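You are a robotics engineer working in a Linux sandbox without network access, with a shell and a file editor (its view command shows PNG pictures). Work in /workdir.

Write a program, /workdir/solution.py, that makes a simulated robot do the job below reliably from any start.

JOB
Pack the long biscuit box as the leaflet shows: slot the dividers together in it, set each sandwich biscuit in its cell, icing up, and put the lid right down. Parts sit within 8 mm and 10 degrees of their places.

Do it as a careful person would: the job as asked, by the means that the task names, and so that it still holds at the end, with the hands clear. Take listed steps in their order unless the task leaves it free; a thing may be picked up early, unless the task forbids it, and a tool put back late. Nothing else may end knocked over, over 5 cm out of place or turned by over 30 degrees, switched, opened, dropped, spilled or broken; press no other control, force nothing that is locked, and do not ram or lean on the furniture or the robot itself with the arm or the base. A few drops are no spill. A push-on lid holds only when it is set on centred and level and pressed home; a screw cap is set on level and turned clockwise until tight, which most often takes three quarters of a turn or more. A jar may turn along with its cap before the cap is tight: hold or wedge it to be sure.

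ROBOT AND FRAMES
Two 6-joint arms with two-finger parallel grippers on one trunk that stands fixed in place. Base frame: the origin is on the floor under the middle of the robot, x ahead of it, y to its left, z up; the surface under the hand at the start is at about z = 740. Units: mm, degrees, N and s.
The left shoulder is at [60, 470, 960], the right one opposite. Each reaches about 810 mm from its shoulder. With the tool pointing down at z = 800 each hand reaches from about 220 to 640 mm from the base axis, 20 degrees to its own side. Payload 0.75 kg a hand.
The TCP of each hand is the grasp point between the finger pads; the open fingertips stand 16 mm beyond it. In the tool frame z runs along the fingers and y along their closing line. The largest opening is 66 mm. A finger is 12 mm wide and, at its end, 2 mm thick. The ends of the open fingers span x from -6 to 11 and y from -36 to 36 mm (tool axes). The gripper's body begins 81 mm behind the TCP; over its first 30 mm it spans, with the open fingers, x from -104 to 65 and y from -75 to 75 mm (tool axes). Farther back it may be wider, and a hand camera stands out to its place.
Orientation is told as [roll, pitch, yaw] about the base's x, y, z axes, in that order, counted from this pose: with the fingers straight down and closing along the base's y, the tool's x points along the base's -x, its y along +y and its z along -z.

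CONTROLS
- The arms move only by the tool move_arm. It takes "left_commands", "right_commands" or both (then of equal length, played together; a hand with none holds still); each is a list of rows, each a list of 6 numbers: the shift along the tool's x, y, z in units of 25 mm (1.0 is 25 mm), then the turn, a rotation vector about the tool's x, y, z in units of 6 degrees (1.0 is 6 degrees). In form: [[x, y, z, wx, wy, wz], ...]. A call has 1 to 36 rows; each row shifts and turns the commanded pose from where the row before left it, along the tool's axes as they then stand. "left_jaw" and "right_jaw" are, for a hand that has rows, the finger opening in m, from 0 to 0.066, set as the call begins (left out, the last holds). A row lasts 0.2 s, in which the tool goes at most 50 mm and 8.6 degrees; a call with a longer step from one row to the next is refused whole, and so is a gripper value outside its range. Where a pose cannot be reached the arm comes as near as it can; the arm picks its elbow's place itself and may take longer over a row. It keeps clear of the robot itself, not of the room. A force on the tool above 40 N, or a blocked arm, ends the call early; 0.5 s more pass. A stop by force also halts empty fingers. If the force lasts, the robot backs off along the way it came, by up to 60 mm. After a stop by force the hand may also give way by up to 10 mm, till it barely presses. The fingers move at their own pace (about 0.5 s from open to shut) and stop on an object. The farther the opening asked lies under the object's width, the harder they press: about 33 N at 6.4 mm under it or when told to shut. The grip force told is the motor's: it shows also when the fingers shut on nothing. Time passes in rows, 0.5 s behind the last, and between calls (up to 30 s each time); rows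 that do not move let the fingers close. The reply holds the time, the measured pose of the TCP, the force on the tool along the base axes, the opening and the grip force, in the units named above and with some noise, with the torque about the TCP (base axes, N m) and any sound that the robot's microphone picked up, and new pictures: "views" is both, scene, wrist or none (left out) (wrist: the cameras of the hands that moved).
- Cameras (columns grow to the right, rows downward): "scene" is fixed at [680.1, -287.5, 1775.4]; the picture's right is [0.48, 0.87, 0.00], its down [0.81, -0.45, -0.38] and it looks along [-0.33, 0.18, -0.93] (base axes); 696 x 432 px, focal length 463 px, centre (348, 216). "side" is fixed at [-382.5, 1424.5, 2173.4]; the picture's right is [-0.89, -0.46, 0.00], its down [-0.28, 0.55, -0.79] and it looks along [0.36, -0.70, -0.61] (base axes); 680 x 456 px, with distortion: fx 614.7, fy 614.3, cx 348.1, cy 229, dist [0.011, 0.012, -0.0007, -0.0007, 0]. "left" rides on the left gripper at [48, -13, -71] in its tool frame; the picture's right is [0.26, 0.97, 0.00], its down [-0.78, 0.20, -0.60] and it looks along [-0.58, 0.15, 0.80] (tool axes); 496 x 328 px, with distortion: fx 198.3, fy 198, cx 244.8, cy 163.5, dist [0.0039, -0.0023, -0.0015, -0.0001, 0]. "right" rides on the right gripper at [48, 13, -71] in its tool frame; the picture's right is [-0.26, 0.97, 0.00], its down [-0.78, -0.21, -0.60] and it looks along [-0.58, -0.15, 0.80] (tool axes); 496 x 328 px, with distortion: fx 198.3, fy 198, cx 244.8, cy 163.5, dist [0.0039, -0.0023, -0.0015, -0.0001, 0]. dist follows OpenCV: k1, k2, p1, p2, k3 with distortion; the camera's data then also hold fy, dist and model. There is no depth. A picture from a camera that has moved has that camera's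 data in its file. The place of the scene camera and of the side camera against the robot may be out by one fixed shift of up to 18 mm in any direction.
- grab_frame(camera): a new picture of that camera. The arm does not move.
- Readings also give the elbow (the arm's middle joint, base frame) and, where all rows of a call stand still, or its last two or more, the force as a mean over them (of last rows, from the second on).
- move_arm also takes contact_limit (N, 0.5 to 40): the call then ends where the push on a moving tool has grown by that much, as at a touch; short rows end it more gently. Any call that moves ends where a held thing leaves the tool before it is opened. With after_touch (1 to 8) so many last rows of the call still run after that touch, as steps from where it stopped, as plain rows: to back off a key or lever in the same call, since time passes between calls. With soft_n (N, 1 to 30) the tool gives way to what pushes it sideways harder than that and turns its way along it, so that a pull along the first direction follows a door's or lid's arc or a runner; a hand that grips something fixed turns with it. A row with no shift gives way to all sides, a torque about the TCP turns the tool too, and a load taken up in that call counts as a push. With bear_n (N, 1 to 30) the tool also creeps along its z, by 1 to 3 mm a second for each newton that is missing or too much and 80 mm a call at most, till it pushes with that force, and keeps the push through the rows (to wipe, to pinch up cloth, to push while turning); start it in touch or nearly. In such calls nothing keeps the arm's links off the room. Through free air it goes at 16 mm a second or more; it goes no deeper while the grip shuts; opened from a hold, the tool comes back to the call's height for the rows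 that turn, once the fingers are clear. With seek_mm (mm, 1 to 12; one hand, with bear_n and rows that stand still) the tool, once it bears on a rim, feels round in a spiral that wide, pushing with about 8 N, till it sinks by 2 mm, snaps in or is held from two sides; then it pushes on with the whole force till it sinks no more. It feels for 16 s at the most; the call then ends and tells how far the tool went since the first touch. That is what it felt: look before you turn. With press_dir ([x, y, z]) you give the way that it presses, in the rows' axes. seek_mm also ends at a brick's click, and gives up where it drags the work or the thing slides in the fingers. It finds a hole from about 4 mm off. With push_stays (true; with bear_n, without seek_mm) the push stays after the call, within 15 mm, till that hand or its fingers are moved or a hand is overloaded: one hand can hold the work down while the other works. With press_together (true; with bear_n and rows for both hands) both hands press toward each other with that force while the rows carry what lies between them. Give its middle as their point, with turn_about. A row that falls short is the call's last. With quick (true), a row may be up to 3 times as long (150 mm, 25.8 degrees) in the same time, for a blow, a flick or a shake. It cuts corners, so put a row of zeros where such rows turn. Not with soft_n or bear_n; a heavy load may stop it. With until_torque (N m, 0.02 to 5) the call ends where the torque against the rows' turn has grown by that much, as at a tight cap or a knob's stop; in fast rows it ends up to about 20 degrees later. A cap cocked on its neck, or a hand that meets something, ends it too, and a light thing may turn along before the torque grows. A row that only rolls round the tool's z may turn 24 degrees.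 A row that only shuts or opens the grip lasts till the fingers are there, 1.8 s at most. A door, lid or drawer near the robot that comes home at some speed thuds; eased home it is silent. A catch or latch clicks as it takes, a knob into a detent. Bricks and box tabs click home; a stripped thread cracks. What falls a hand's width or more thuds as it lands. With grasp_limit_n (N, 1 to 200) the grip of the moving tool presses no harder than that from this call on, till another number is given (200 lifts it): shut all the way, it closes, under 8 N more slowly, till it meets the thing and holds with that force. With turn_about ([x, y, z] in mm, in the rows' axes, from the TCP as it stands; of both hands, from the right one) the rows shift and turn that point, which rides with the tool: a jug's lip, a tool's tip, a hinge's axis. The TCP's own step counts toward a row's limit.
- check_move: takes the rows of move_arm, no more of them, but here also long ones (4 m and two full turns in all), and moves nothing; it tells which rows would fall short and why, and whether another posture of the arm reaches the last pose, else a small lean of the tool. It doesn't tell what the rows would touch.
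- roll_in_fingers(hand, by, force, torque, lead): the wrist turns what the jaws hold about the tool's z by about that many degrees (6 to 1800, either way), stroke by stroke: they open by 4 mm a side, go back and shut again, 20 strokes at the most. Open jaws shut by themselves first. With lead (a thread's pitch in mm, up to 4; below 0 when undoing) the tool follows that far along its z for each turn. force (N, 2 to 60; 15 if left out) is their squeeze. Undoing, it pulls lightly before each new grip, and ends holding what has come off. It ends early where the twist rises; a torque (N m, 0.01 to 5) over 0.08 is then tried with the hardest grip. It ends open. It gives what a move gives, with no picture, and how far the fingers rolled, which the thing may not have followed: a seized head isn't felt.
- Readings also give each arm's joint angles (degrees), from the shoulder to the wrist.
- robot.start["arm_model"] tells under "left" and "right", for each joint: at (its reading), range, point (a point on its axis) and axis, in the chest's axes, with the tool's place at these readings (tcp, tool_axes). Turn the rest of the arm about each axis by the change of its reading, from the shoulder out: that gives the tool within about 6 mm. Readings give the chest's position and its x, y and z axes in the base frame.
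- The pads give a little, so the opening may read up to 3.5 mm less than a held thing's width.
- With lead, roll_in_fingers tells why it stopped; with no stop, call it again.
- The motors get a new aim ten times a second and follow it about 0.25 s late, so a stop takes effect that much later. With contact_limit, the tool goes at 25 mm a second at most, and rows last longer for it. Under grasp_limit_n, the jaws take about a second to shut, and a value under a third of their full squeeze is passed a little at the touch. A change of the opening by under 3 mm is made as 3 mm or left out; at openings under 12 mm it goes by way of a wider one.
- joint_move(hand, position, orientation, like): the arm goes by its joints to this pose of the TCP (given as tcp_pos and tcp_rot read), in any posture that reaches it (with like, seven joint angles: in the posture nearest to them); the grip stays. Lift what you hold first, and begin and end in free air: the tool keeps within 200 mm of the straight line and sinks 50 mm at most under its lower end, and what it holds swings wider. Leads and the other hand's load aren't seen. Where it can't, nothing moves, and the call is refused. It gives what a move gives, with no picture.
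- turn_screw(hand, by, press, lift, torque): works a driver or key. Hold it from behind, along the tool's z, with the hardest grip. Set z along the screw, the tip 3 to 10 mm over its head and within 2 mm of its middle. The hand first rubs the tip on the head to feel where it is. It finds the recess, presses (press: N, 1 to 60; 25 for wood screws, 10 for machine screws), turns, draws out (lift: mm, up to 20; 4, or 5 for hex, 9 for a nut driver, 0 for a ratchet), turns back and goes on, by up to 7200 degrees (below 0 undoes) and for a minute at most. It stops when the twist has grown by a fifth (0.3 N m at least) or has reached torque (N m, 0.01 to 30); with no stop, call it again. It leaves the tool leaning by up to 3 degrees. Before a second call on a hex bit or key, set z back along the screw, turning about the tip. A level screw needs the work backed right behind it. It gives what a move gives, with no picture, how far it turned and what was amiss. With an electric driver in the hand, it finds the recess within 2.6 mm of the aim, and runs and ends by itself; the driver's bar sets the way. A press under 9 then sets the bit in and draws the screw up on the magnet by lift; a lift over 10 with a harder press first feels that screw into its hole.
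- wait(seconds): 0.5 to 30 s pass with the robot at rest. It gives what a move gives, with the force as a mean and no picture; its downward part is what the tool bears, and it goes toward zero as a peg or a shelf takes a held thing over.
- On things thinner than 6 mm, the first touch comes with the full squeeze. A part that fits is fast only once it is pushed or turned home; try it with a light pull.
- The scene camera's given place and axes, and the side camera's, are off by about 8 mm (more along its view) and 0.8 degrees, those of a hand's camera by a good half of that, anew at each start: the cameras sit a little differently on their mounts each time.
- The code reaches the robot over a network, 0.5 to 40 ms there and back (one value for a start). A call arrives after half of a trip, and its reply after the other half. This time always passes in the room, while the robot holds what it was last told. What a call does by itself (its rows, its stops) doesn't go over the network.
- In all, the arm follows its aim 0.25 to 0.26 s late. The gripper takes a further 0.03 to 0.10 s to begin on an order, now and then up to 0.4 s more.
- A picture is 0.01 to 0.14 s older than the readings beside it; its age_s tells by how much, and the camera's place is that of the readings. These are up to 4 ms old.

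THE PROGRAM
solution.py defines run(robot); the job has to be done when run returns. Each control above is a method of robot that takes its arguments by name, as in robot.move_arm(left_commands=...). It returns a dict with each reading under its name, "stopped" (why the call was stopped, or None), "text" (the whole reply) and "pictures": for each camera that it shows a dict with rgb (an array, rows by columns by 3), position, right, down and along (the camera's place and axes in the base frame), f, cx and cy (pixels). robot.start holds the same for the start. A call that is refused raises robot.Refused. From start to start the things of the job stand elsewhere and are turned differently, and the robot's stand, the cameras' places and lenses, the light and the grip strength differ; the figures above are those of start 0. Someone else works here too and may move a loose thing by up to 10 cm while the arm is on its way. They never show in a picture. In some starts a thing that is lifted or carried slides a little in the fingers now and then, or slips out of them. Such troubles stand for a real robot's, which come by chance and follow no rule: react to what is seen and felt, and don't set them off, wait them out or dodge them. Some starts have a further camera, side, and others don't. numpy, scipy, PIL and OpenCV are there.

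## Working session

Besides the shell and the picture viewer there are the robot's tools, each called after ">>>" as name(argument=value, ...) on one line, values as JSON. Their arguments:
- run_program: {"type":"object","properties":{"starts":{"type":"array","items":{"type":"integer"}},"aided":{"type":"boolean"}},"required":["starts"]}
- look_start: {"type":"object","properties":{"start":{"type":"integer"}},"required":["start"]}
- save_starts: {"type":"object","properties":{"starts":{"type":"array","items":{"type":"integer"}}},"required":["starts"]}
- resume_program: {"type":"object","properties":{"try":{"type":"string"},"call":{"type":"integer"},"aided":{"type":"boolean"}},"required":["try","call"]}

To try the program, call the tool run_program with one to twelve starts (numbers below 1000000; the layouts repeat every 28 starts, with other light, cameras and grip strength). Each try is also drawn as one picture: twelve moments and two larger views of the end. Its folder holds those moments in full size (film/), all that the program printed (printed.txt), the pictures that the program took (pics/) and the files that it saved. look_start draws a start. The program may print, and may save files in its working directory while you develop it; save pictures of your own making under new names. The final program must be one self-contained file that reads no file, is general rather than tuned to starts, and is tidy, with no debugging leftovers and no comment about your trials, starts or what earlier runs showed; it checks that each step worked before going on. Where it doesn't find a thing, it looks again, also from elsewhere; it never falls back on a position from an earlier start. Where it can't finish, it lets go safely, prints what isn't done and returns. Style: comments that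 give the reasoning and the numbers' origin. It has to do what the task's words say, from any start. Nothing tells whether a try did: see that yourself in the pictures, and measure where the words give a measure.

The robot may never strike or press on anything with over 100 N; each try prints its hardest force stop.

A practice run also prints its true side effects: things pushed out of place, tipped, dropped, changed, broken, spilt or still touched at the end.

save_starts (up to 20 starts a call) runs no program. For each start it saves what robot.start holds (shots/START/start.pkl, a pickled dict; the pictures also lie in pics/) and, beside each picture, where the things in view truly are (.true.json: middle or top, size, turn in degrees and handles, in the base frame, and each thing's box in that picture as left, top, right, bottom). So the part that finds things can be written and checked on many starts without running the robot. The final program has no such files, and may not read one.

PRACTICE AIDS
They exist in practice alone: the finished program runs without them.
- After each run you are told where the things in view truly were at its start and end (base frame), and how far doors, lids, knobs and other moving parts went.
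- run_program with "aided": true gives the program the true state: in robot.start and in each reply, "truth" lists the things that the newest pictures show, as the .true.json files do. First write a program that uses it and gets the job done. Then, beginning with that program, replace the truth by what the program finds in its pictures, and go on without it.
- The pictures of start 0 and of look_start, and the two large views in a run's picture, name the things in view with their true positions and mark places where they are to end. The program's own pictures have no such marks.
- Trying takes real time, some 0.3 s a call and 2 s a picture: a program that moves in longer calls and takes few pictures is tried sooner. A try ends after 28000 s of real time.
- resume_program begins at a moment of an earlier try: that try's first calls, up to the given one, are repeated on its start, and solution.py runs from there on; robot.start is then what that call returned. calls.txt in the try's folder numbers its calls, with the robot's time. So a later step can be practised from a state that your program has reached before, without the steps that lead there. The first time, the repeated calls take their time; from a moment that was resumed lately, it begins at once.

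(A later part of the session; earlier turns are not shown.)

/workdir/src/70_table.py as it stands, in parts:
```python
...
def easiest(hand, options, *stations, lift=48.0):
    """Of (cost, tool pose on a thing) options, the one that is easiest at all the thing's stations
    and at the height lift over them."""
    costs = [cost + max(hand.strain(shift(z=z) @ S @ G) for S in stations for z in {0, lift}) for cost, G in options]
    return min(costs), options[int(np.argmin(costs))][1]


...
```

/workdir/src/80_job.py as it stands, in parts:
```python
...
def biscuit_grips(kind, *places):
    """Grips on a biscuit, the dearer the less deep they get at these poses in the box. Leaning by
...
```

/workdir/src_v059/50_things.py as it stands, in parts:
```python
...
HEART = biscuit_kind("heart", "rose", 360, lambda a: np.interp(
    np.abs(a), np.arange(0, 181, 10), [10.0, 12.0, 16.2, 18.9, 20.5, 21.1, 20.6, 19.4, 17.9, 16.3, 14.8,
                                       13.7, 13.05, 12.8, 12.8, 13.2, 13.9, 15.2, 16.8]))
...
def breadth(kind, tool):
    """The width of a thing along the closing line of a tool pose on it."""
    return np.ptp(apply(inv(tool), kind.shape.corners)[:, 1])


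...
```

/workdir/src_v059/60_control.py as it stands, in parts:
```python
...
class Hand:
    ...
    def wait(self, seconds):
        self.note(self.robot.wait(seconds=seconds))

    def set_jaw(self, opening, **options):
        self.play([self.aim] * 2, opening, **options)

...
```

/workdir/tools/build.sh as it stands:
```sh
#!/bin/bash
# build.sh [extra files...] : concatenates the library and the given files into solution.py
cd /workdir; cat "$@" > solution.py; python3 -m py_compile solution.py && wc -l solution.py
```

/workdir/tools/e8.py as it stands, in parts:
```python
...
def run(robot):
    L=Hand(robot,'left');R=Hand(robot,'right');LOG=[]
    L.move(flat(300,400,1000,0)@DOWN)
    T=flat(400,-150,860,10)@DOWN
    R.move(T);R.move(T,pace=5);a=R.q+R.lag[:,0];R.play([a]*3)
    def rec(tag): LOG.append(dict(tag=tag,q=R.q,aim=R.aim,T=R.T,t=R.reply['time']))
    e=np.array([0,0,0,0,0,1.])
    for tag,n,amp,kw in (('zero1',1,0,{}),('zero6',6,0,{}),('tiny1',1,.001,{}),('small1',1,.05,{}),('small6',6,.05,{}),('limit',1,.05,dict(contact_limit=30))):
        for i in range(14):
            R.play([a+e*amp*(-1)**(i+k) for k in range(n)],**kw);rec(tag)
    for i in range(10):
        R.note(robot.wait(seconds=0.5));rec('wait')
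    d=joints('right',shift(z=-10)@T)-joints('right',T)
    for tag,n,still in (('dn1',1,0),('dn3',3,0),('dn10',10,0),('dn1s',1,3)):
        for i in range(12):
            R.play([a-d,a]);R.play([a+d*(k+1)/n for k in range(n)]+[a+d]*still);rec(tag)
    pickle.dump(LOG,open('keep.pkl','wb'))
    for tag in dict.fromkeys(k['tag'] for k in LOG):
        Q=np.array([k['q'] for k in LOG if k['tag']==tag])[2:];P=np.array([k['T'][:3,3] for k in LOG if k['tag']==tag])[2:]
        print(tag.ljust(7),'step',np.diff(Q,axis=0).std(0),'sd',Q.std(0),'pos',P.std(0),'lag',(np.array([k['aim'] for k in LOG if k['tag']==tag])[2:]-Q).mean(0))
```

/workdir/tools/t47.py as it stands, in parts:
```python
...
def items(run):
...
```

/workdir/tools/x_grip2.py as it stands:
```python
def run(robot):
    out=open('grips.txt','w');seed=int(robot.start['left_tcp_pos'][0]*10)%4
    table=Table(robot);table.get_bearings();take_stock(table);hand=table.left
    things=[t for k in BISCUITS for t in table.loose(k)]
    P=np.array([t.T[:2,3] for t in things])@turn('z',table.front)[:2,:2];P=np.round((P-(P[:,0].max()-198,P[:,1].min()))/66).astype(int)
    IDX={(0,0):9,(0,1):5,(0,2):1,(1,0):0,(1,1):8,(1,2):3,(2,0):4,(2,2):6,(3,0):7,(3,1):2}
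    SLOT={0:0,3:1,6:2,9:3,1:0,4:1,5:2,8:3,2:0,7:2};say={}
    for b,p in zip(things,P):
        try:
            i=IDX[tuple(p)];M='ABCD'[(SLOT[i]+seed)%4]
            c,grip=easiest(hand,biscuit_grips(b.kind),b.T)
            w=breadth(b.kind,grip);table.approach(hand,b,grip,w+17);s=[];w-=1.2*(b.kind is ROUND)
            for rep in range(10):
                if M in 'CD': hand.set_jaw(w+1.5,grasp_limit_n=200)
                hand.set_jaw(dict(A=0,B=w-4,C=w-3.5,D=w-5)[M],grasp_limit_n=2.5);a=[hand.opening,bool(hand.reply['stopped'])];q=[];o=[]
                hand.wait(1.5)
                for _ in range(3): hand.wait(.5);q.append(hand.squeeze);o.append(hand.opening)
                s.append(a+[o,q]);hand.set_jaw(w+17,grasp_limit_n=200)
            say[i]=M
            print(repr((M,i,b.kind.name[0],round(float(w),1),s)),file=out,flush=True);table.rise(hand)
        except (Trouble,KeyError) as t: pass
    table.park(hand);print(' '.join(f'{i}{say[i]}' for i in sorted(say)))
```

>>> run_program(starts=[92,118,211,90,123,134,135,210])

```text
start 92: the program ran to its end; ended at 1050 s after 757 calls; force stops 0; side effects: gb heart0 broken; gb flower1 broken; gb round2 broken; gb heart3 broken; gb flower4 broken; gb heart6 broken; picture: runs/064_start92/film.png
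truly, at the start (base frame, mm): long biscuit box middle [372.0, -60.0, 757.0], turned -85.0 degrees; long divider middle [315.0, -402.0, 759.0], turned 93.0 degrees; short divider middle [495.0, -292.0, 759.0], turned 7.0 degrees; short divider middle [501.0, -342.0, 759.0], turned 7.0 degrees; short divider middle [507.0, -392.0, 759.0], turned 7.0 degrees; short divider middle [512.0, -441.0, 759.0], turned 7.0 degrees; heart sandwich biscuit middle [410.0, 176.0, 754.0], turned -76.0 degrees; flower sandwich biscuit middle [313.0, 287.0, 754.0], turned -76.0 degrees; round sandwich biscuit middle [522.0, 273.0, 754.0], turned -76.0 degrees; heart sandwich biscuit middle [377.0, 304.0, 754.0], turned -76.0 degrees; flower sandwich biscuit middle [474.0, 192.0, 754.0], turned -76.0 degrees; flower sandwich biscuit middle [330.0, 223.0, 754.0], turned -76.0 degrees; heart sandwich biscuit middle [441.0, 320.0, 754.0], turned -76.0 degrees; round sandwich biscuit middle [538.0, 209.0, 754.0], turned -76.0 degrees; flower sandwich biscuit middle [394.0, 240.0, 754.0], turned -76.0 degrees; heart sandwich biscuit middle [346.0, 159.0, 754.0], turned -76.0 degrees
truly, at the end (base frame, mm): long biscuit box middle [372.0, -60.0, 757.0], turned -85.0 degrees; long divider middle [315.0, -402.0, 759.0], turned 93.0 degrees; short divider middle [495.0, -292.0, 759.0], turned 7.0 degrees; short divider middle [501.0, -342.0, 759.0], turned 7.0 degrees; short divider middle [507.0, -392.0, 759.0], turned 7.0 degrees; short divider middle [512.0, -441.0, 759.0], turned 7.0 degrees; heart sandwich biscuit middle [409.0, 177.0, 754.0], turned -75.0 degrees; flower sandwich biscuit middle [313.0, 286.0, 754.0], turned -75.0 degrees; round sandwich biscuit middle [521.0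, 273.0, 754.0], turned -75.0 degrees; heart sandwich biscuit middle [376.0, 305.0, 754.0], turned -75.0 degrees; flower sandwich biscuit middle [473.0, 191.0, 754.0], turned -75.0 degrees; flower sandwich biscuit middle [331.0, 226.0, 754.0], turned -75.0 degrees; heart sandwich biscuit middle [441.0, 323.0, 754.0], turned -75.0 degrees; round sandwich biscuit middle [535.0, 211.0, 754.0], turned -88.0 degrees; flower sandwich biscuit middle [395.0, 239.0, 754.0], turned -74.0 degrees; heart sandwich biscuit middle [345.0, 159.0, 754.0], turned -74.0 degrees
0C 1C 2C 3D 4D 5A 6A 7A 8B 9B

start 118: the program ran to its end; ended at 941 s after 685 calls; force stops 0; side effects: gb heart0 broken; gb flower1 broken; gb round2 broken; gb heart3 broken; gb flower4 broken; gb heart9 broken; picture: runs/064_start118/film.png
truly, at the start (base frame, mm): long biscuit box middle [365.0, -124.0, 757.0], turned -101.0 degrees; long divider middle [337.0, -433.0, 759.0], turned -91.0 degrees; short divider middle [468.0, -360.0, 759.0], turned -1.0 degrees; short divider middle [467.0, -410.0, 759.0], turned -1.0 degrees; short divider middle [467.0, -460.0, 759.0], turned -1.0 degrees; short divider middle [466.0, -510.0, 759.0], turned -1.0 degrees; heart sandwich biscuit middle [357.0, 142.0, 754.0], turned -104.0 degrees; flower sandwich biscuit middle [325.0, 286.0, 754.0], turned -104.0 degrees; round sandwich biscuit middle [501.0, 175.0, 754.0], turned -104.0 degrees; heart sandwich biscuit middle [389.0, 271.0, 754.0], turned -104.0 degrees; flower sandwich biscuit middle [421.0, 127.0, 754.0], turned -104.0 degrees; flower sandwich biscuit middle [309.0, 222.0, 754.0], turned -104.0 degrees; heart sandwich biscuit middle [453.0, 255.0, 754.0], turned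 -104.0 degrees; round sandwich biscuit middle [485.0, 111.0, 754.0], turned -104.0 degrees; flower sandwich biscuit middle [373.0, 206.0, 754.0], turned -104.0 degrees; heart sandwich biscuit middle [293.0, 158.0, 754.0], turned -104.0 degrees
truly, at the end (base frame, mm): long biscuit box middle [365.0, -124.0, 757.0], turned -101.0 degrees; long divider middle [337.0, -433.0, 759.0], turned -91.0 degrees; short divider middle [468.0, -360.0, 759.0], turned -1.0 degrees; short divider middle [467.0, -410.0, 759.0], turned -1.0 degrees; short divider middle [467.0, -460.0, 759.0], turned -1.0 degrees; short divider middle [466.0, -510.0, 759.0], turned -1.0 degrees; heart sandwich biscuit middle [356.0, 144.0, 754.0], turned -104.0 degrees; flower sandwich biscuit middle [327.0, 285.0, 754.0], turned -104.0 degrees; round sandwich biscuit middle [498.0, 176.0, 754.0], turned -105.0 degrees; heart sandwich biscuit middle [388.0, 271.0, 754.0], turned -106.0 degrees; flower sandwich biscuit middle [422.0, 125.0, 754.0], turned -103.0 degrees; flower sandwich biscuit middle [308.0, 220.0, 754.0], turned -104.0 degrees; heart sandwich biscuit middle [449.0, 254.0, 754.0], turned -107.0 degrees; round sandwich biscuit middle [484.0, 110.0, 754.0], turned -104.0 degrees; flower sandwich biscuit middle [439.0, 189.0, 754.0], turned -104.0 degrees; heart sandwich biscuit middle [292.0, 156.0, 754.0], turned -102.0 degrees
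0C 1C 2C 3D 4D 5A 6A 7A 9B

start 211: the program ran to its end; ended at 1064 s after 770 calls; force stops 0; side effects: gb heart0 broken; gb flower1 broken; gb round2 broken; gb flower5 broken; gb heart6 broken; gb round7 broken; picture: runs/064_start211/film.png
truly, at the start (base frame, mm): long biscuit box middle [359.0, -172.0, 757.0], turned -83.0 degrees; long divider middle [346.0, -476.0, 759.0], turned -87.0 degrees; short divider middle [472.0, -394.0, 759.0], turned 3.0 degrees; short divider middle [475.0, -444.0, 759.0], turned 3.0 degrees; short divider middle [478.0, -494.0, 759.0], turned 3.0 degrees; short divider middle [480.0, -544.0, 759.0], turned 3.0 degrees; heart sandwich biscuit middle [366.0, 69.0, 754.0], turned -95.0 degrees; flower sandwich biscuit middle [311.0, 206.0, 754.0], turned -95.0 degrees; round sandwich biscuit middle [503.0, 124.0, 754.0], turned -95.0 degrees; heart sandwich biscuit middle [377.0, 201.0, 754.0], turned -95.0 degrees; flower sandwich biscuit middle [431.0, 63.0, 754.0], turned -95.0 degrees; flower sandwich biscuit middle [305.0, 140.0, 754.0], turned -95.0 degrees; heart sandwich biscuit middle [442.0, 195.0, 754.0], turned -95.0 degrees; round sandwich biscuit middle [497.0, 58.0, 754.0], turned -95.0 degrees; flower sandwich biscuit middle [371.0, 135.0, 754.0], turned -95.0 degrees; heart sandwich biscuit middle [300.0, 75.0, 754.0], turned -95.0 degrees
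truly, at the end (base frame, mm): long biscuit box middle [359.0, -172.0, 757.0], turned -83.0 degrees; long divider middle [346.0, -476.0, 759.0], turned -87.0 degrees; short divider middle [472.0, -394.0, 759.0], turned 3.0 degrees; short divider middle [475.0, -444.0, 759.0], turned 3.0 degrees; short divider middle [478.0, -494.0, 759.0], turned 3.0 degrees; short divider middle [480.0, -544.0, 759.0], turned 3.0 degrees; heart sandwich biscuit middle [366.0, 72.0, 754.0], turned -94.0 degrees; flower sandwich biscuit middle [311.0, 206.0, 754.0], turned -95.0 degrees; round sandwich biscuit middle [502.0, 125.0, 754.0], turned -94.0 degrees; heart sandwich biscuit middle [375.0, 202.0, 754.0], turned -92.0 degrees; flower sandwich biscuit middle [431.0, 63.0, 754.0], turned -95.0 degrees; flower sandwich biscuit middle [303.0, 139.0, 754.0], turned -96.0 degrees; heart sandwich biscuit middle [443.0, 194.0, 754.0], turned -94.0 degrees; round sandwich biscuit middle [499.0, 54.0, 754.0], turned -94.0 degrees; flower sandwich biscuit middle [372.0, 134.0, 754.0], turned -94.0 degrees; heart sandwich biscuit middle [298.0, 72.0, 754.0], turned -96.0 degrees
0D 1D 2D 3A 4A 5B 6B 7B 8C 9C

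start 90: the program ran to its end; ended at 1045 s after 744 calls; force stops 0; side effects: gb flower4 broken; gb flower5 broken; picture: runs/064_start90/film.png
truly, at the start (base frame, mm): long biscuit box middle [365.0, -124.0, 757.0], turned -101.0 degrees; long divider middle [337.0, -433.0, 759.0], turned -91.0 degrees; short divider middle [468.0, -360.0, 759.0], turned -1.0 degrees; short divider middle [467.0, -410.0, 759.0], turned -1.0 degrees; short divider middle [467.0, -460.0, 759.0], turned -1.0 degrees; short divider middle [466.0, -510.0, 759.0], turned -1.0 degrees; heart sandwich biscuit middle [357.0, 142.0, 754.0], turned -104.0 degrees; flower sandwich biscuit middle [325.0, 286.0, 754.0], turned -104.0 degrees; round sandwich biscuit middle [501.0, 175.0, 754.0], turned -104.0 degrees; heart sandwich biscuit middle [389.0, 271.0, 754.0], turned -104.0 degrees; flower sandwich biscuit middle [421.0, 127.0, 754.0], turned -104.0 degrees; flower sandwich biscuit middle [309.0, 222.0, 754.0], turned -104.0 degrees; heart sandwich biscuit middle [453.0, 255.0, 754.0], turned -104.0 degrees; round sandwich biscuit middle [485.0, 111.0, 754.0], turned -104.0 degrees; flower sandwich biscuit middle [373.0, 206.0, 754.0], turned -104.0 degrees; heart sandwich biscuit middle [293.0, 158.0, 754.0], turned -104.0 degrees
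truly, at the end (base frame, mm): long biscuit box middle [365.0, -124.0, 757.0], turned -101.0 degrees; long divider middle [337.0, -433.0, 759.0], turned -91.0 degrees; short divider middle [468.0, -360.0, 759.0], turned -1.0 degrees; short divider middle [467.0, -410.0, 759.0], turned -1.0 degrees; short divider middle [467.0, -460.0, 759.0], turned -1.0 degrees; short divider middle [466.0, -510.0, 759.0], turned -1.0 degrees; heart sandwich biscuit middle [359.0, 141.0, 754.0], turned -101.0 degrees; flower sandwich biscuit middle [326.0, 285.0, 754.0], turned -104.0 degrees; round sandwich biscuit middle [506.0, 171.0, 754.0], turned -105.0 degrees; heart sandwich biscuit middle [388.0, 270.0, 754.0], turned -106.0 degrees; flower sandwich biscuit middle [417.0, 128.0, 754.0], turned -104.0 degrees; flower sandwich biscuit middle [307.0, 220.0, 754.0], turned -105.0 degrees; heart sandwich biscuit middle [451.0, 254.0, 754.0], turned -104.0 degrees; round sandwich biscuit middle [486.0, 108.0, 754.0], turned -104.0 degrees; flower sandwich biscuit middle [373.0, 207.0, 754.0], turned -104.0 degrees; heart sandwich biscuit middle [293.0, 160.0, 754.0], turned -101.0 degrees
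0A 1A 2A 3B 4B 5C 6C 7C 8D 9D

start 123: the program ran to its end; ended at 1034 s after 754 calls; force stops 0; side effects: gb flower1 broken; gb round2 broken; gb flower5 broken; gb heart6 broken; gb round7 broken; gb flower8 broken; picture: runs/064_start123/film.png
truly, at the start (base frame, mm): long biscuit box middle [492.0, -148.0, 757.0], turned -87.0 degrees; long divider middle [432.0, -457.0, 759.0], turned -102.0 degrees; short divider middle [575.0, -410.0, 759.0], turned -12.0 degrees; short divider middle [565.0, -459.0, 759.0], turned -12.0 degrees; short divider middle [554.0, -508.0, 759.0], turned -12.0 degrees; short divider middle [544.0, -557.0, 759.0], turned -12.0 degrees; heart sandwich biscuit middle [488.0, 84.0, 754.0], turned -101.0 degrees; flower sandwich biscuit middle [449.0, 226.0, 754.0], turned -101.0 degrees; round sandwich biscuit middle [630.0, 122.0, 754.0], turned -101.0 degrees; heart sandwich biscuit middle [514.0, 213.0, 754.0], turned -101.0 degrees; flower sandwich biscuit middle [552.0, 70.0, 754.0], turned -101.0 degrees; flower sandwich biscuit middle [436.0, 161.0, 754.0], turned -101.0 degrees; heart sandwich biscuit middle [578.0, 200.0, 754.0], turned -101.0 degrees; round sandwich biscuit middle [617.0, 57.0, 754.0], turned -101.0 degrees; flower sandwich biscuit middle [501.0, 148.0, 754.0], turned -101.0 degrees; heart sandwich biscuit middle [423.0, 97.0, 754.0], turned -101.0 degrees
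truly, at the end (base frame, mm): long biscuit box middle [492.0, -148.0, 757.0], turned -87.0 degrees; long divider middle [432.0, -457.0, 759.0], turned -102.0 degrees; short divider middle [575.0, -410.0, 759.0], turned -12.0 degrees; short divider middle [565.0, -459.0, 759.0], turned -12.0 degrees; short divider middle [554.0, -508.0, 759.0], turned -12.0 degrees; short divider middle [544.0, -557.0, 759.0], turned -12.0 degrees; heart sandwich biscuit middle [487.0, 81.0, 754.0], turned -100.0 degrees; flower sandwich biscuit middle [447.0, 225.0, 754.0], turned -101.0 degrees; round sandwich biscuit middle [635.0, 120.0, 754.0], turned -102.0 degrees; heart sandwich biscuit middle [512.0, 213.0, 754.0], turned -103.0 degrees; flower sandwich biscuit middle [556.0, 67.0, 754.0], turned -100.0 degrees; flower sandwich biscuit middle [435.0, 160.0, 754.0], turned -101.0 degrees; heart sandwich biscuit middle [577.0, 199.0, 754.0], turned -100.0 degrees; round sandwich biscuit middle [621.0, 54.0, 754.0], turned -103.0 degrees; flower sandwich biscuit middle [501.0, 146.0, 754.0], turned -101.0 degrees; heart sandwich biscuit middle [424.0, 96.0, 754.0], turned -101.0 degrees
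0D 1D 2D 3A 4A 5B 6B 7B 8C 9C

start 134: the program ran to its end; ended at 1036 s after 756 calls; force stops 0; side effects: gb heart0 broken; gb flower1 broken; gb round2 broken; gb heart3 broken; gb flower5 broken; gb heart6 broken; picture: runs/064_start134/film.png
truly, at the start (base frame, mm): long biscuit box middle [360.0, -50.0, 757.0], turned -93.0 degrees; long divider middle [368.0, -363.0, 759.0], turned -88.0 degrees; short divider middle [495.0, -283.0, 759.0], turned 2.0 degrees; short divider middle [497.0, -333.0, 759.0], turned 2.0 degrees; short divider middle [499.0, -383.0, 759.0], turned 2.0 degrees; short divider middle [501.0, -433.0, 759.0], turned 2.0 degrees; heart sandwich biscuit middle [398.0, 181.0, 754.0], turned -91.0 degrees; flower sandwich biscuit middle [335.0, 314.0, 754.0], turned -91.0 degrees; round sandwich biscuit middle [531.0, 243.0, 754.0], turned -91.0 degrees; heart sandwich biscuit middle [401.0, 313.0, 754.0], turned -91.0 degrees; flower sandwich biscuit middle [464.0, 179.0, 754.0], turned -91.0 degrees; flower sandwich biscuit middle [333.0, 248.0, 754.0], turned -91.0 degrees; heart sandwich biscuit middle [467.0, 311.0, 754.0], turned -91.0 degrees; round sandwich biscuit middle [530.0, 177.0, 754.0], turned -91.0 degrees; flower sandwich biscuit middle [399.0, 247.0, 754.0], turned -91.0 degrees; heart sandwich biscuit middle [332.0, 182.0, 754.0], turned -91.0 degrees
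truly, at the end (base frame, mm): long biscuit box middle [360.0, -50.0, 757.0], turned -93.0 degrees; long divider middle [368.0, -363.0, 759.0], turned -88.0 degrees; short divider middle [495.0, -283.0, 759.0], turned 2.0 degrees; short divider middle [497.0, -333.0, 759.0], turned 2.0 degrees; short divider middle [499.0, -383.0, 759.0], turned 2.0 degrees; short divider middle [501.0, -433.0, 759.0], turned 2.0 degrees; heart sandwich biscuit middle [395.0, 185.0, 754.0], turned -91.0 degrees; flower sandwich biscuit middle [336.0, 311.0, 754.0], turned -90.0 degrees; round sandwich biscuit middle [531.0, 243.0, 754.0], turned -91.0 degrees; heart sandwich biscuit middle [398.0, 312.0, 754.0], turned -90.0 degrees; flower sandwich biscuit middle [467.0, 179.0, 754.0], turned -91.0 degrees; flower sandwich biscuit middle [330.0, 249.0, 754.0], turned -90.0 degrees; heart sandwich biscuit middle [463.0, 313.0, 754.0], turned -94.0 degrees; round sandwich biscuit middle [535.0, 172.0, 754.0], turned -90.0 degrees; flower sandwich biscuit middle [398.0, 246.0, 754.0], turned -91.0 degrees; heart sandwich biscuit middle [331.0, 184.0, 754.0], turned -90.0 degrees
0B 1B 2B 3C 4C 5D 6D 7D 8A 9A

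start 135: the program ran to its end; ended at 1046 s after 747 calls; force stops 0; side effects: gb heart0 broken; gb flower1 broken; gb round2 broken; gb heart3 broken; gb flower4 broken; gb flower5 broken; picture: runs/064_start135/film.png
truly, at the start (base frame, mm): long biscuit box middle [426.0, -170.0, 757.0], turned -100.0 degrees; long divider middle [373.0, -557.0, 759.0], turned -97.0 degrees; short divider middle [528.0, -403.0, 759.0], turned 7.0 degrees; short divider middle [534.0, -453.0, 759.0], turned 7.0 degrees; short divider middle [540.0, -503.0, 759.0], turned 7.0 degrees; short divider middle [546.0, -552.0, 759.0], turned 7.0 degrees; heart sandwich biscuit middle [427.0, 63.0, 754.0], turned -94.0 degrees; flower sandwich biscuit middle [371.0, 200.0, 754.0], turned -94.0 degrees; round sandwich biscuit middle [563.0, 120.0, 754.0], turned -94.0 degrees; heart sandwich biscuit middle [437.0, 195.0, 754.0], turned -94.0 degrees; flower sandwich biscuit middle [493.0, 59.0, 754.0], turned -94.0 degrees; flower sandwich biscuit middle [366.0, 134.0, 754.0], turned -94.0 degrees; heart sandwich biscuit middle [502.0, 190.0, 754.0], turned -94.0 degrees; round sandwich biscuit middle [559.0, 54.0, 754.0], turned -94.0 degrees; flower sandwich biscuit middle [432.0, 129.0, 754.0], turned -94.0 degrees; heart sandwich biscuit middle [361.0, 68.0, 754.0], turned -94.0 degrees
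truly, at the end (base frame, mm): long biscuit box middle [426.0, -170.0, 757.0], turned -100.0 degrees; long divider middle [373.0, -557.0, 759.0], turned -97.0 degrees; short divider middle [528.0, -403.0, 759.0], turned 7.0 degrees; short divider middle [534.0, -453.0, 759.0], turned 7.0 degrees; short divider middle [540.0, -503.0, 759.0], turned 7.0 degrees; short divider middle [546.0, -552.0, 759.0], turned 7.0 degrees; heart sandwich biscuit middle [429.0, 60.0, 754.0], turned -92.0 degrees; flower sandwich biscuit middle [372.0, 200.0, 754.0], turned -94.0 degrees; round sandwich biscuit middle [562.0, 115.0, 754.0], turned -93.0 degrees; heart sandwich biscuit middle [436.0, 196.0, 754.0], turned -91.0 degrees; flower sandwich biscuit middle [493.0, 58.0, 754.0], turned -93.0 degrees; flower sandwich biscuit middle [364.0, 136.0, 754.0], turned -94.0 degrees; heart sandwich biscuit middle [502.0, 189.0, 754.0], turned -92.0 degrees; round sandwich biscuit middle [561.0, 52.0, 754.0], turned -96.0 degrees; flower sandwich biscuit middle [433.0, 127.0, 754.0], turned -93.0 degrees; heart sandwich biscuit middle [358.0, 69.0, 754.0], turned -92.0 degrees
0B 1B 2B 3C 4C 5D 6D 7D 8A 9A

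start 210: the program ran to its end; ended at 1061 s after 769 calls; force stops 0; side effects: gb heart0 broken; gb flower1 broken; gb round2 broken; gb heart3 broken; gb flower4 broken; gb flower5 broken; picture: runs/064_start210/film.png
truly, at the start (base frame, mm): long biscuit box middle [374.0, 8.0, 757.0], turned -84.0 degrees; long divider middle [343.0, -357.0, 759.0], turned -83.0 degrees; short divider middle [463.0, -267.0, 759.0], turned 7.0 degrees; short divider middle [469.0, -317.0, 759.0], turned 7.0 degrees; short divider middle [475.0, -367.0, 759.0], turned 7.0 degrees; short divider middle [481.0, -416.0, 759.0], turned 7.0 degrees; heart sandwich biscuit middle [375.0, 214.0, 754.0], turned -93.0 degrees; flower sandwich biscuit middle [315.0, 349.0, 754.0], turned -93.0 degrees; round sandwich biscuit middle [510.0, 273.0, 754.0], turned -93.0 degrees; heart sandwich biscuit middle [381.0, 345.0, 754.0], turned -93.0 degrees; flower sandwich biscuit middle [440.0, 210.0, 754.0], turned -93.0 degrees; flower sandwich biscuit middle [312.0, 283.0, 754.0], turned -93.0 degrees; heart sandwich biscuit middle [447.0, 342.0, 754.0], turned -93.0 degrees; round sandwich biscuit middle [506.0, 207.0, 754.0], turned -93.0 degrees; flower sandwich biscuit middle [378.0, 279.0, 754.0], turned -93.0 degrees; heart sandwich biscuit middle [309.0, 217.0, 754.0], turned -93.0 degrees
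truly, at the end (base frame, mm): long biscuit box middle [374.0, 8.0, 757.0], turned -84.0 degrees; long divider middle [343.0, -357.0, 759.0], turned -83.0 degrees; short divider middle [463.0, -267.0, 759.0], turned 7.0 degrees; short divider middle [469.0, -317.0, 759.0], turned 7.0 degrees; short divider middle [475.0, -367.0, 759.0], turned 7.0 degrees; short divider middle [481.0, -416.0, 759.0], turned 7.0 degrees; heart sandwich biscuit middle [372.0, 215.0, 754.0], turned -94.0 degrees; flower sandwich biscuit middle [314.0, 347.0, 754.0], turned -93.0 degrees; round sandwich biscuit middle [509.0, 272.0, 754.0], turned -94.0 degrees; heart sandwich biscuit middle [379.0, 345.0, 754.0], turned -95.0 degrees; flower sandwich biscuit middle [435.0, 212.0, 754.0], turned -93.0 degrees; flower sandwich biscuit middle [312.0, 281.0, 754.0], turned -92.0 degrees; heart sandwich biscuit middle [445.0, 342.0, 754.0], turned -94.0 degrees; round sandwich biscuit middle [507.0, 207.0, 754.0], turned -93.0 degrees; flower sandwich biscuit middle [377.0, 279.0, 754.0], turned -92.0 degrees; heart sandwich biscuit middle [306.0, 219.0, 754.0], turned -91.0 degrees
0B 1B 2B 3C 4C 5D 6D 7D 8A 9A
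```

```bash
cd /workdir; python3 - <<'EOF'
import numpy as np,glob
BR={92:([0,1,2,3,4,6],6),118:([0,1,2,3,4,9],9),211:([0,1,2,5,6,7],7),90:([4,5],9),123:([1,2,5,6,7,8],8),134:([0,1,2,3,5,6],6),135:([0,1,2,3,4,5],5),210:([0,1,2,3,4,5],5)}
for s,(br,last) in BR.items():
  for l in open(f'/workdir/runs/064_start{s}/grips.txt'):
    M,i,k,w,S=eval(l)
    tag='BROKEN' if i in br else 'ok' if i<=last else '?'
    if M=='A' or tag=='ok':
      print(s,M,i,k,tag,' '.join(f"{a[0]:.1f}>{a[2][-1]:.1f}+{np.mean(a[3]):.1f}" for a in S))
EOF
```

```text
92 A 6 h BROKEN 30.2>30.6+2.9 30.0>28.1+4.1 28.7>28.5+3.6 29.1>27.9+4.4 28.9>28.9+3.0 27.9>27.4+4.5 27.7>26.2+4.4 28.1>28.1+2.1 26.6>26.4+4.3 29.8>29.3+1.4
92 A 5 f ok 30.2>28.9+4.6 29.6>28.7+4.4 29.4>29.3+3.8 29.4>29.1+3.9 30.6>30.4+2.5 29.3>28.9+4.2 29.8>29.8+2.9 29.6>28.3+4.6 29.4>29.4+3.4 29.3>29.4+3.3
92 A 7 r ? 31.9>27.6+4.3 27.4>28.1+3.4 30.4>30.4+1.4 28.3>27.9+3.4 28.1>27.7+3.9 27.7>27.7+4.3 30.2>30.0+1.4 27.4>27.6+4.0 29.4>29.4+1.8 28.1>27.9+3.6
118 A 6 h ok 33.1>33.1+2.9 33.6>33.1+2.8 33.6>33.4+2.5 33.6>33.4+2.7 33.6>33.4+2.3 34.3>34.3+1.6 33.6>33.4+2.5 33.6>33.4+2.5 33.6>33.6+2.2 33.1>33.1+2.9
118 A 5 f ok 29.3>28.8+4.0 29.5>29.0+3.8 29.5>29.3+3.5 30.2>30.2+2.6 29.5>29.5+3.4 29.8>28.8+4.1 29.3>29.3+3.4 29.3>28.8+3.9 28.6>28.8+4.2 29.0>28.6+4.2
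118 A 7 r ok 30.5>30.7+4.4 31.7>31.4+3.4 31.9>30.0+4.9 30.2>31.2+3.6 31.9>29.8+4.9 30.7>30.0+4.2 31.4>31.2+2.9 30.7>30.7+3.6 29.8>30.2+4.3 30.2>30.7+3.2
211 A 3 h ok 30.6>29.4+3.8 30.6>30.4+2.8 31.7>31.5+1.7 32.4>32.4+1.4 30.6>29.4+3.8 30.6>29.9+3.0 31.3>31.3+2.0 30.1>28.5+3.5 29.0>29.4+2.6 29.9>27.8+4.4
211 A 4 f ok 28.8>29.2+3.8 29.9>28.8+4.0 30.4>29.9+2.9 30.8>30.4+2.3 29.9>29.0+3.5 30.4>30.4+2.3 29.2>29.2+3.2 28.1>28.8+4.0 31.7>30.4+1.6 29.2>29.2+3.2
90 B 3 h ok 34.7>34.3+1.6 34.2>34.2+1.1 33.7>34.2+0.9 34.3>34.2+1.1 34.2>34.2+1.1 34.2>34.2+1.1 34.0>34.3+1.2 34.3>34.3+1.0 34.2>34.2+0.8 34.2>34.2+1.0
90 C 6 h ok 35.0>35.2+1.7 34.9>34.9+1.5 33.0>33.3+3.2 34.3>34.3+2.3 34.0>34.5+0.1 34.7>34.7+0.7 34.3>34.3+1.2 34.5>34.3+1.0 34.7>34.5+0.8 34.7>34.7+1.0
90 A 0 h ok 32.1>32.5+1.7 32.6>32.5+1.8 32.5>32.3+2.0 33.2>32.0+1.8 32.5>32.3+2.0 32.3>32.1+1.9 32.0>31.8+1.9 32.5>32.5+1.7 33.3>33.0+1.4 32.3>32.1+1.9
90 D 9 h ok 34.3>33.7+1.1 32.3>32.3+1.9 33.7>33.5+0.6 32.5>32.3+2.0 31.5>31.8+2.2 32.5>32.3+1.8 34.0>33.5+1.1 32.3>32.5+1.5 32.5>32.5+1.5 32.8>32.6+1.5
90 D 8 f ok 31.8>31.3+2.3 32.5>32.5+1.9 32.0>32.1+1.7 33.2>33.2+1.3 31.6>31.8+2.2 32.6>32.5+1.5 31.5>31.1+2.7 32.5>32.6+1.4 31.1>31.5+2.4 30.9>31.3+2.4
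90 A 1 f ok 31.3>31.3+2.5 31.8>32.0+2.2 32.1>31.8+2.1 32.3>31.6+1.9 32.5>32.1+1.7 31.3>31.5+2.2 31.8>30.9+2.9 32.3>32.1+1.9 31.6>31.6+2.0 31.6>31.6+2.1
90 C 7 r ok 35.4>35.4+1.5 33.3>33.7+1.5 32.8>33.3+1.5 33.7>33.3+1.5 33.3>33.3+4.3 33.7>33.3+1.3 33.5>39.4+2.2 32.1>28.9+4.4 33.8>33.5+2.9 33.5>28.4+3.8
90 A 2 r ok 32.5>33.0+2.3 33.0>32.1+2.6 33.0>33.0+2.2 32.1>32.1+2.8 33.0>31.6+3.4 33.2>33.0+2.1 32.5>32.0+3.4 33.2>33.0+2.3 33.0>31.6+3.2 33.0>32.6+2.6
123 A 3 h ok 33.7>33.3+2.7 33.7>33.3+2.3 33.7>33.3+2.4 33.7>33.7+2.8 33.3>32.9+3.1 34.0>34.0+2.1 33.3>33.3+2.5 33.7>33.3+2.6 33.7>33.3+2.6 33.7>33.7+2.6
123 D 0 h ok 32.2>32.2+1.5 28.1>27.8+6.2 30.7>30.3+2.4 29.2>30.0+3.0 30.3>30.3+2.9 29.2>30.0+3.1 30.7>30.7+2.5 32.2>30.3+2.8 28.9>30.0+3.5 30.0>30.3+3.3
123 A 4 f ok 30.7>28.9+4.6 29.6>29.2+4.2 30.0>29.6+3.8 29.2>29.2+3.6 30.0>28.5+4.6 29.6>28.9+4.8 29.2>28.5+4.4 29.6>29.2+3.3 28.9>27.8+4.8 31.1>31.1+1.5
134 A 9 h ? 29.4>29.4+4.1 29.8>28.8+4.5 29.8>29.1+4.3 29.4>28.8+4.5 31.0>31.0+2.2 29.8>28.8+4.4 29.4>29.4+3.7 30.1>29.1+4.1 30.1>28.5+4.4 29.1>28.2+4.9
134 A 8 f ? 29.8>30.1+4.0 29.8>30.1+4.0 31.0>30.1+3.7 30.4>29.8+4.0 30.1>28.8+5.0 29.4>29.4+4.2 29.8>29.4+4.1 31.0>29.4+4.2 31.0>30.1+3.3 29.4>29.1+4.5
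134 C 4 f ok 30.4>31.4+1.2 31.0>31.0+1.4 31.0>31.0+1.4 31.4>31.4+1.1 31.0>31.0+1.3 30.7>31.0+1.2 31.0>31.0+1.4 30.7>31.0+1.2 31.4>31.4+1.4 31.0>31.0+1.0
135 A 9 h ? 33.3>29.2+4.7 31.9>31.9+1.5 30.9>28.9+4.0 31.3>30.9+2.0 29.5>29.5+3.5 29.5>27.9+4.8 28.9>28.3+4.2 29.8>30.0+2.0 30.1>30.3+2.2 28.9>27.8+5.1
135 A 8 f ? 30.6>31.0+3.1 29.8>29.7+4.8 31.6>31.9+2.4 30.4>29.8+4.3 30.1>30.4+3.6 30.3>30.1+4.1 30.8>30.0+4.4 30.6>30.8+3.2 31.2>29.8+4.3 31.5>30.1+4.1
210 A 9 h ? 29.8>29.0+4.0 30.8>30.2+2.4 30.7>29.4+3.4 30.9>29.4+3.4 29.8>29.1+3.4 29.5>29.2+3.2 30.4>29.6+2.8 30.8>30.6+2.4 32.5>30.9+1.6 29.2>29.6+3.1
210 A 8 f ? 30.4>30.2+3.1 31.5>30.9+2.1 30.9>30.8+2.5 30.4>30.6+2.6 30.9>30.7+2.9 30.4>30.2+3.2 31.6>31.7+1.9 31.1>30.7+2.4 31.9>31.9+1.8 30.9>30.9+2.5
```

```bash
cd /workdir; python3 - <<'EOF'
import numpy as np,glob
for s in (92,135,211,90):
  C=[l.split() for l in open(f'/workdir/runs/064_start{s}/calls.txt') if l[0].isdigit()]
  t=[float(c[1]) for c in C];n=[c[3] for c in C]
  sh=[i for i in range(len(C)-4) if n[i]=='move_arm' and n[i+1:i+5]==['wait']*4]
  j=0
  for l in open(f'/workdir/runs/064_start{s}/grips.txt'):
    M,i,k,w,S=eval(l);idx=sh[j:j+10];j+=10
    if M=='A': print(s,M,i,k,' '.join(f"{t[c]-t[c-1]:.1f}s{'!' if a[1] else ''}:{a[0]:.1f}>{a[2][-1]+np.mean(a[3]):.1f}({np.mean(a[3]):.1f})" for a,c in zip(S,idx)))
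EOF
python3 - <<'EOF'
import numpy as np
for l in open('/workdir/runs/035_start92/grips.txt'):
    b=eval(l);print(b[:-1],' | '.join(' '.join(f'{x[2]:.1f}:{x[0]}/{x[1]}' for x in a) for a in b[-1][:3]))
EOF
```

```text
92 A 6 h 2.6s:30.2>33.5(2.9) 2.7s:30.0>32.2(4.1) 2.8s:28.7>32.1(3.6) 2.7s:29.1>32.3(4.4) 3.1s:28.9>31.9(3.0) 2.9s:27.9>31.9(4.5) 2.6s:27.7>30.6(4.4) 2.8s:28.1>30.2(2.1) 2.9s:26.6>30.7(4.3) 2.9s:29.8>30.7(1.4)
92 A 5 f 2.7s:30.2>33.5(4.6) 2.7s:29.6>33.1(4.4) 2.6s:29.4>33.1(3.8) 2.7s:29.4>33.0(3.9) 3.0s:30.6>32.9(2.5) 2.7s:29.3>33.1(4.2) 2.6s:29.8>32.7(2.9) 2.6s:29.6>32.9(4.6) 3.0s:29.4>32.8(3.4) 2.7s:29.3>32.7(3.3)
92 A 7 r 2.6s:31.9>31.9(4.3) 3.1s:27.4>31.5(3.4) 3.1s:30.4>31.8(1.4) 2.9s:28.3>31.3(3.4) 2.9s:28.1>31.6(3.9) 3.2s:27.7>32.0(4.3) 2.8s:30.2>31.4(1.4) 3.1s:27.4>31.6(4.0) 3.0s:29.4>31.2(1.8) 2.9s:28.1>31.5(3.6)
135 A 9 h 2.2s:33.3>33.9(4.7) 3.1s:31.9>33.4(1.5) 2.8s:30.9>32.9(4.0) 2.2s:31.3>32.9(2.0) 2.7s:29.5>33.0(3.5) 2.6s:29.5>32.7(4.8) 2.6s:28.9>32.5(4.2) 2.7s:29.8>32.0(2.0) 2.7s:30.1>32.5(2.2) 2.8s:28.9>32.9(5.1)
135 A 8 f 2.8s:30.6>34.1(3.1) 2.8s:29.8>34.5(4.8) 2.7s:31.6>34.3(2.4) 2.7s:30.4>34.1(4.3) 3.0s:30.1>34.0(3.6) 2.7s:30.3>34.2(4.1) 2.7s:30.8>34.4(4.4) 2.5s:30.6>34.0(3.2) 2.6s:31.2>34.1(4.3) 2.6s:31.5>34.2(4.1)
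211 A 3 h 2.6s:30.6>33.2(3.8) 2.7s:30.6>33.2(2.8) 2.7s:31.7>33.2(1.7) 3.0s:32.4>33.8(1.4) 2.6s:30.6>33.2(3.8) 2.4s:30.6>32.9(3.0) 2.7s:31.3>33.3(2.0) 2.7s:30.1>32.0(3.5) 2.6s:29.0>32.0(2.6) 2.6s:29.9>32.2(4.4)
211 A 4 f 3.4s:28.8>33.0(3.8) 2.7s:29.9>32.8(4.0) 2.8s:30.4>32.8(2.9) 2.7s:30.8>32.7(2.3) 2.4s:29.9>32.5(3.5) 2.7s:30.4>32.7(2.3) 2.9s:29.2>32.4(3.2) 3.3s:28.1>32.8(4.0) 1.9s:31.7>32.0(1.6) 2.8s:29.2>32.4(3.2)
90 A 0 h 2.8s:32.1>34.2(1.7) 2.7s:32.6>34.3(1.8) 2.7s:32.5>34.3(2.0) 2.2s:33.2>33.8(1.8) 2.6s:32.5>34.3(2.0) 2.6s:32.3>34.0(1.9) 2.8s:32.0>33.7(1.9) 2.5s:32.5>34.2(1.7) 2.4s:33.3>34.4(1.4) 2.7s:32.3>34.0(1.9)
90 A 1 f 2.7s:31.3>33.8(2.5) 2.5s:31.8>34.2(2.2) 2.4s:32.1>33.9(2.1) 2.5s:32.3>33.5(1.9) 2.7s:32.5>33.8(1.7) 2.6s:31.3>33.7(2.2) 2.6s:31.8>33.8(2.9) 2.6s:32.3>34.0(1.9) 2.4s:31.6>33.6(2.0) 2.6s:31.6>33.7(2.1)
90 A 2 r 2.7s:32.5>35.3(2.3) 2.6s:33.0>34.7(2.6) 2.6s:33.0>35.2(2.2) 2.6s:32.1>34.9(2.8) 2.6s:33.0>35.0(3.4) 2.6s:33.2>35.1(2.1) 2.6s:32.5>35.4(3.4) 2.7s:33.2>35.3(2.3) 2.7s:33.0>34.8(3.2) 2.8s:33.0>35.2(2.6)
('f', [313.0, 287.0], 1.3, 34.5) 2.5:32.7/1.5 3.5:32.7/1.7 4.5:32.7/1.5 5.5:32.7/1.3 6.5:32.7/0.9 | 2.6:29.4/10.0 3.6:29.6/3.5 4.6:29.4/3.4 5.6:29.6/3.8 6.6:29.4/3.3 | 2.6:29.8/2.9 3.6:30.2/2.6 4.6:30.0/3.5 5.6:30.0/2.7 6.6:30.2/2.7
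('f', [329.0, 224.0], 1.8, 34.5) 2.7:29.6/8.8 3.7:28.3/2.2 4.7:29.3/3.6 5.7:29.3/4.4 6.8:29.3/3.5 | 2.1:32.7/1.2 3.1:29.1/8.3 4.1:28.9/3.8 5.2:29.1/4.6 6.2:29.1/4.0 | 2.1:32.7/1.4 3.1:32.7/1.2 4.2:32.7/0.8 5.2:32.7/1.3 6.2:32.7/1.1
('f', [393.0, 240.0], 2.4, 34.5) 2.5:30.6/0.9 3.5:30.6/2.5 4.5:30.6/2.8 5.5:30.6/3.2 6.5:30.6/2.7 | 2.7:29.4/0.1 3.7:29.4/4.1 4.7:29.4/3.9 5.7:29.4/4.3 6.7:29.4/4.2 | 2.8:30.0/4.0 3.9:29.8/3.3 4.9:30.0/3.4 5.9:29.8/3.3 6.9:30.0/3.1
('f', [471.0, 194.0], 1.3, 34.5) 2.1:33.2/0.8 3.1:33.2/1.0 4.2:33.2/1.4 5.2:33.2/0.7 6.2:33.2/1.1 | 2.6:30.4/2.9 3.6:30.4/3.2 4.6:30.4/3.0 5.6:30.4/2.9 6.6:30.4/3.3 | 2.7:29.6/2.9 3.7:30.0/2.9 4.7:30.0/3.3 5.7:30.0/3.6 6.7:30.0/2.6
('h', [347.0, 159.0], 1.8, 34.5) 2.1:33.2/1.6 3.1:29.8/1.3 4.1:28.3/2.6 5.2:28.9/4.0 6.2:28.9/4.1 | 2.6:29.6/11.8 3.7:29.6/3.5 4.7:29.6/2.9 5.7:29.6/3.0 6.7:29.6/3.1 | 2.8:29.6/7.1 3.8:28.7/3.2 4.8:28.9/4.3 5.9:28.9/3.8 6.9:28.9/4.1
('h', [378.0, 303.0], 2.4, 34.5) 2.2:32.5/1.6 3.2:32.5/1.2 4.2:32.5/1.8 5.2:32.5/1.1 6.3:32.5/1.3 | 2.7:29.8/12.3 3.7:28.5/4.0 4.8:28.7/4.2 5.8:28.7/4.4 6.8:28.7/4.2 | 2.6:29.8/9.5 3.6:27.7/1.3 4.7:28.1/4.4 5.7:28.1/4.7 6.7:28.1/4.7
('h', [411.0, 175.0], 1.3, 34.5) 2.5:31.0/8.5 3.5:29.3/3.0 4.5:29.4/3.8 5.5:29.4/3.0 6.5:29.4/3.4 | 2.6:29.6/1.7 3.6:28.9/4.4 4.6:29.1/4.2 5.6:29.1/3.6 6.6:29.1/4.2 | 2.9:28.7/3.1 3.9:29.3/3.8 4.9:29.3/4.0 5.9:29.3/3.1 7.0:29.3/3.5
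('h', [443.0, 320.0], 1.8, 34.5) 1.9:33.2/0.9 2.9:29.8/0.5 3.9:29.8/3.8 4.9:29.8/4.4 6.0:29.8/3.5 | 2.1:33.2/1.1 3.1:29.8/1.4 4.2:27.4/8.4 5.2:27.0/4.2 6.2:27.4/4.0 | 2.7:28.5/8.9 3.7:27.7/3.4 4.7:27.7/3.0 5.7:27.7/2.9 6.7:27.7/3.0
('r', [518.0, 274.0], 2.4, 37.8) 2.8:31.7/8.1 3.8:30.0/11.1 4.8:30.2/3.9 5.8:30.2/3.8 6.8:30.2/4.3 | 2.8:30.4/7.7 3.8:29.6/3.7 4.8:29.8/4.1 5.8:29.8/4.3 6.9:29.8/3.8 | 2.6:30.8/7.6 3.6:30.0/3.0 4.6:30.2/3.1 5.7:30.2/3.5 6.7:30.2/3.5
('r', [534.0, 210.0], 1.3, 37.0) 2.5:31.4/1.1 3.5:31.5/2.9 4.5:31.4/3.1 5.6:31.4/3.1 6.6:31.4/2.8 | 2.7:31.7/0.7 3.7:31.2/3.1 4.7:31.2/3.1 5.7:31.2/3.7 6.7:31.2/3.0 | 2.8:31.7/6.8 3.9:30.0/4.4 4.9:30.2/3.6 5.9:30.0/3.6 6.9:30.0/3.6
```

```bash
cd /workdir; python3 - <<'EOF'
s=open('/workdir/tools/x_grip2.py').read()
s=s.replace("""                if M in 'CD': hand.set_jaw(w+1.5,grasp_limit_n=200)
                hand.set_jaw(dict(A=0,B=w-4,C=w-3.5,D=w-5)[M],grasp_limit_n=2.5)""","""                hand.set_jaw(0,grasp_limit_n=dict(A=2.5,B=3.6,C=4.8,D=1.0)[M])""")
s=s.replace("c,grip=easiest(hand,biscuit_grips(b.kind),b.T)","c,grip=easiest(hand,[o for o in biscuit_grips(b.kind) if b.kind is not HEART or breadth(HEART,o[1])<36],b.T)")
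s=s.replace("range(10)","range(12)").replace("hand.wait(1.5)","hand.wait(1.0)")
open('/workdir/tools/x_grip3.py','w').write(s)
EOF
tools/build.sh src/*.py tools/x_grip3.py
```

```text
1620 solution.py
```

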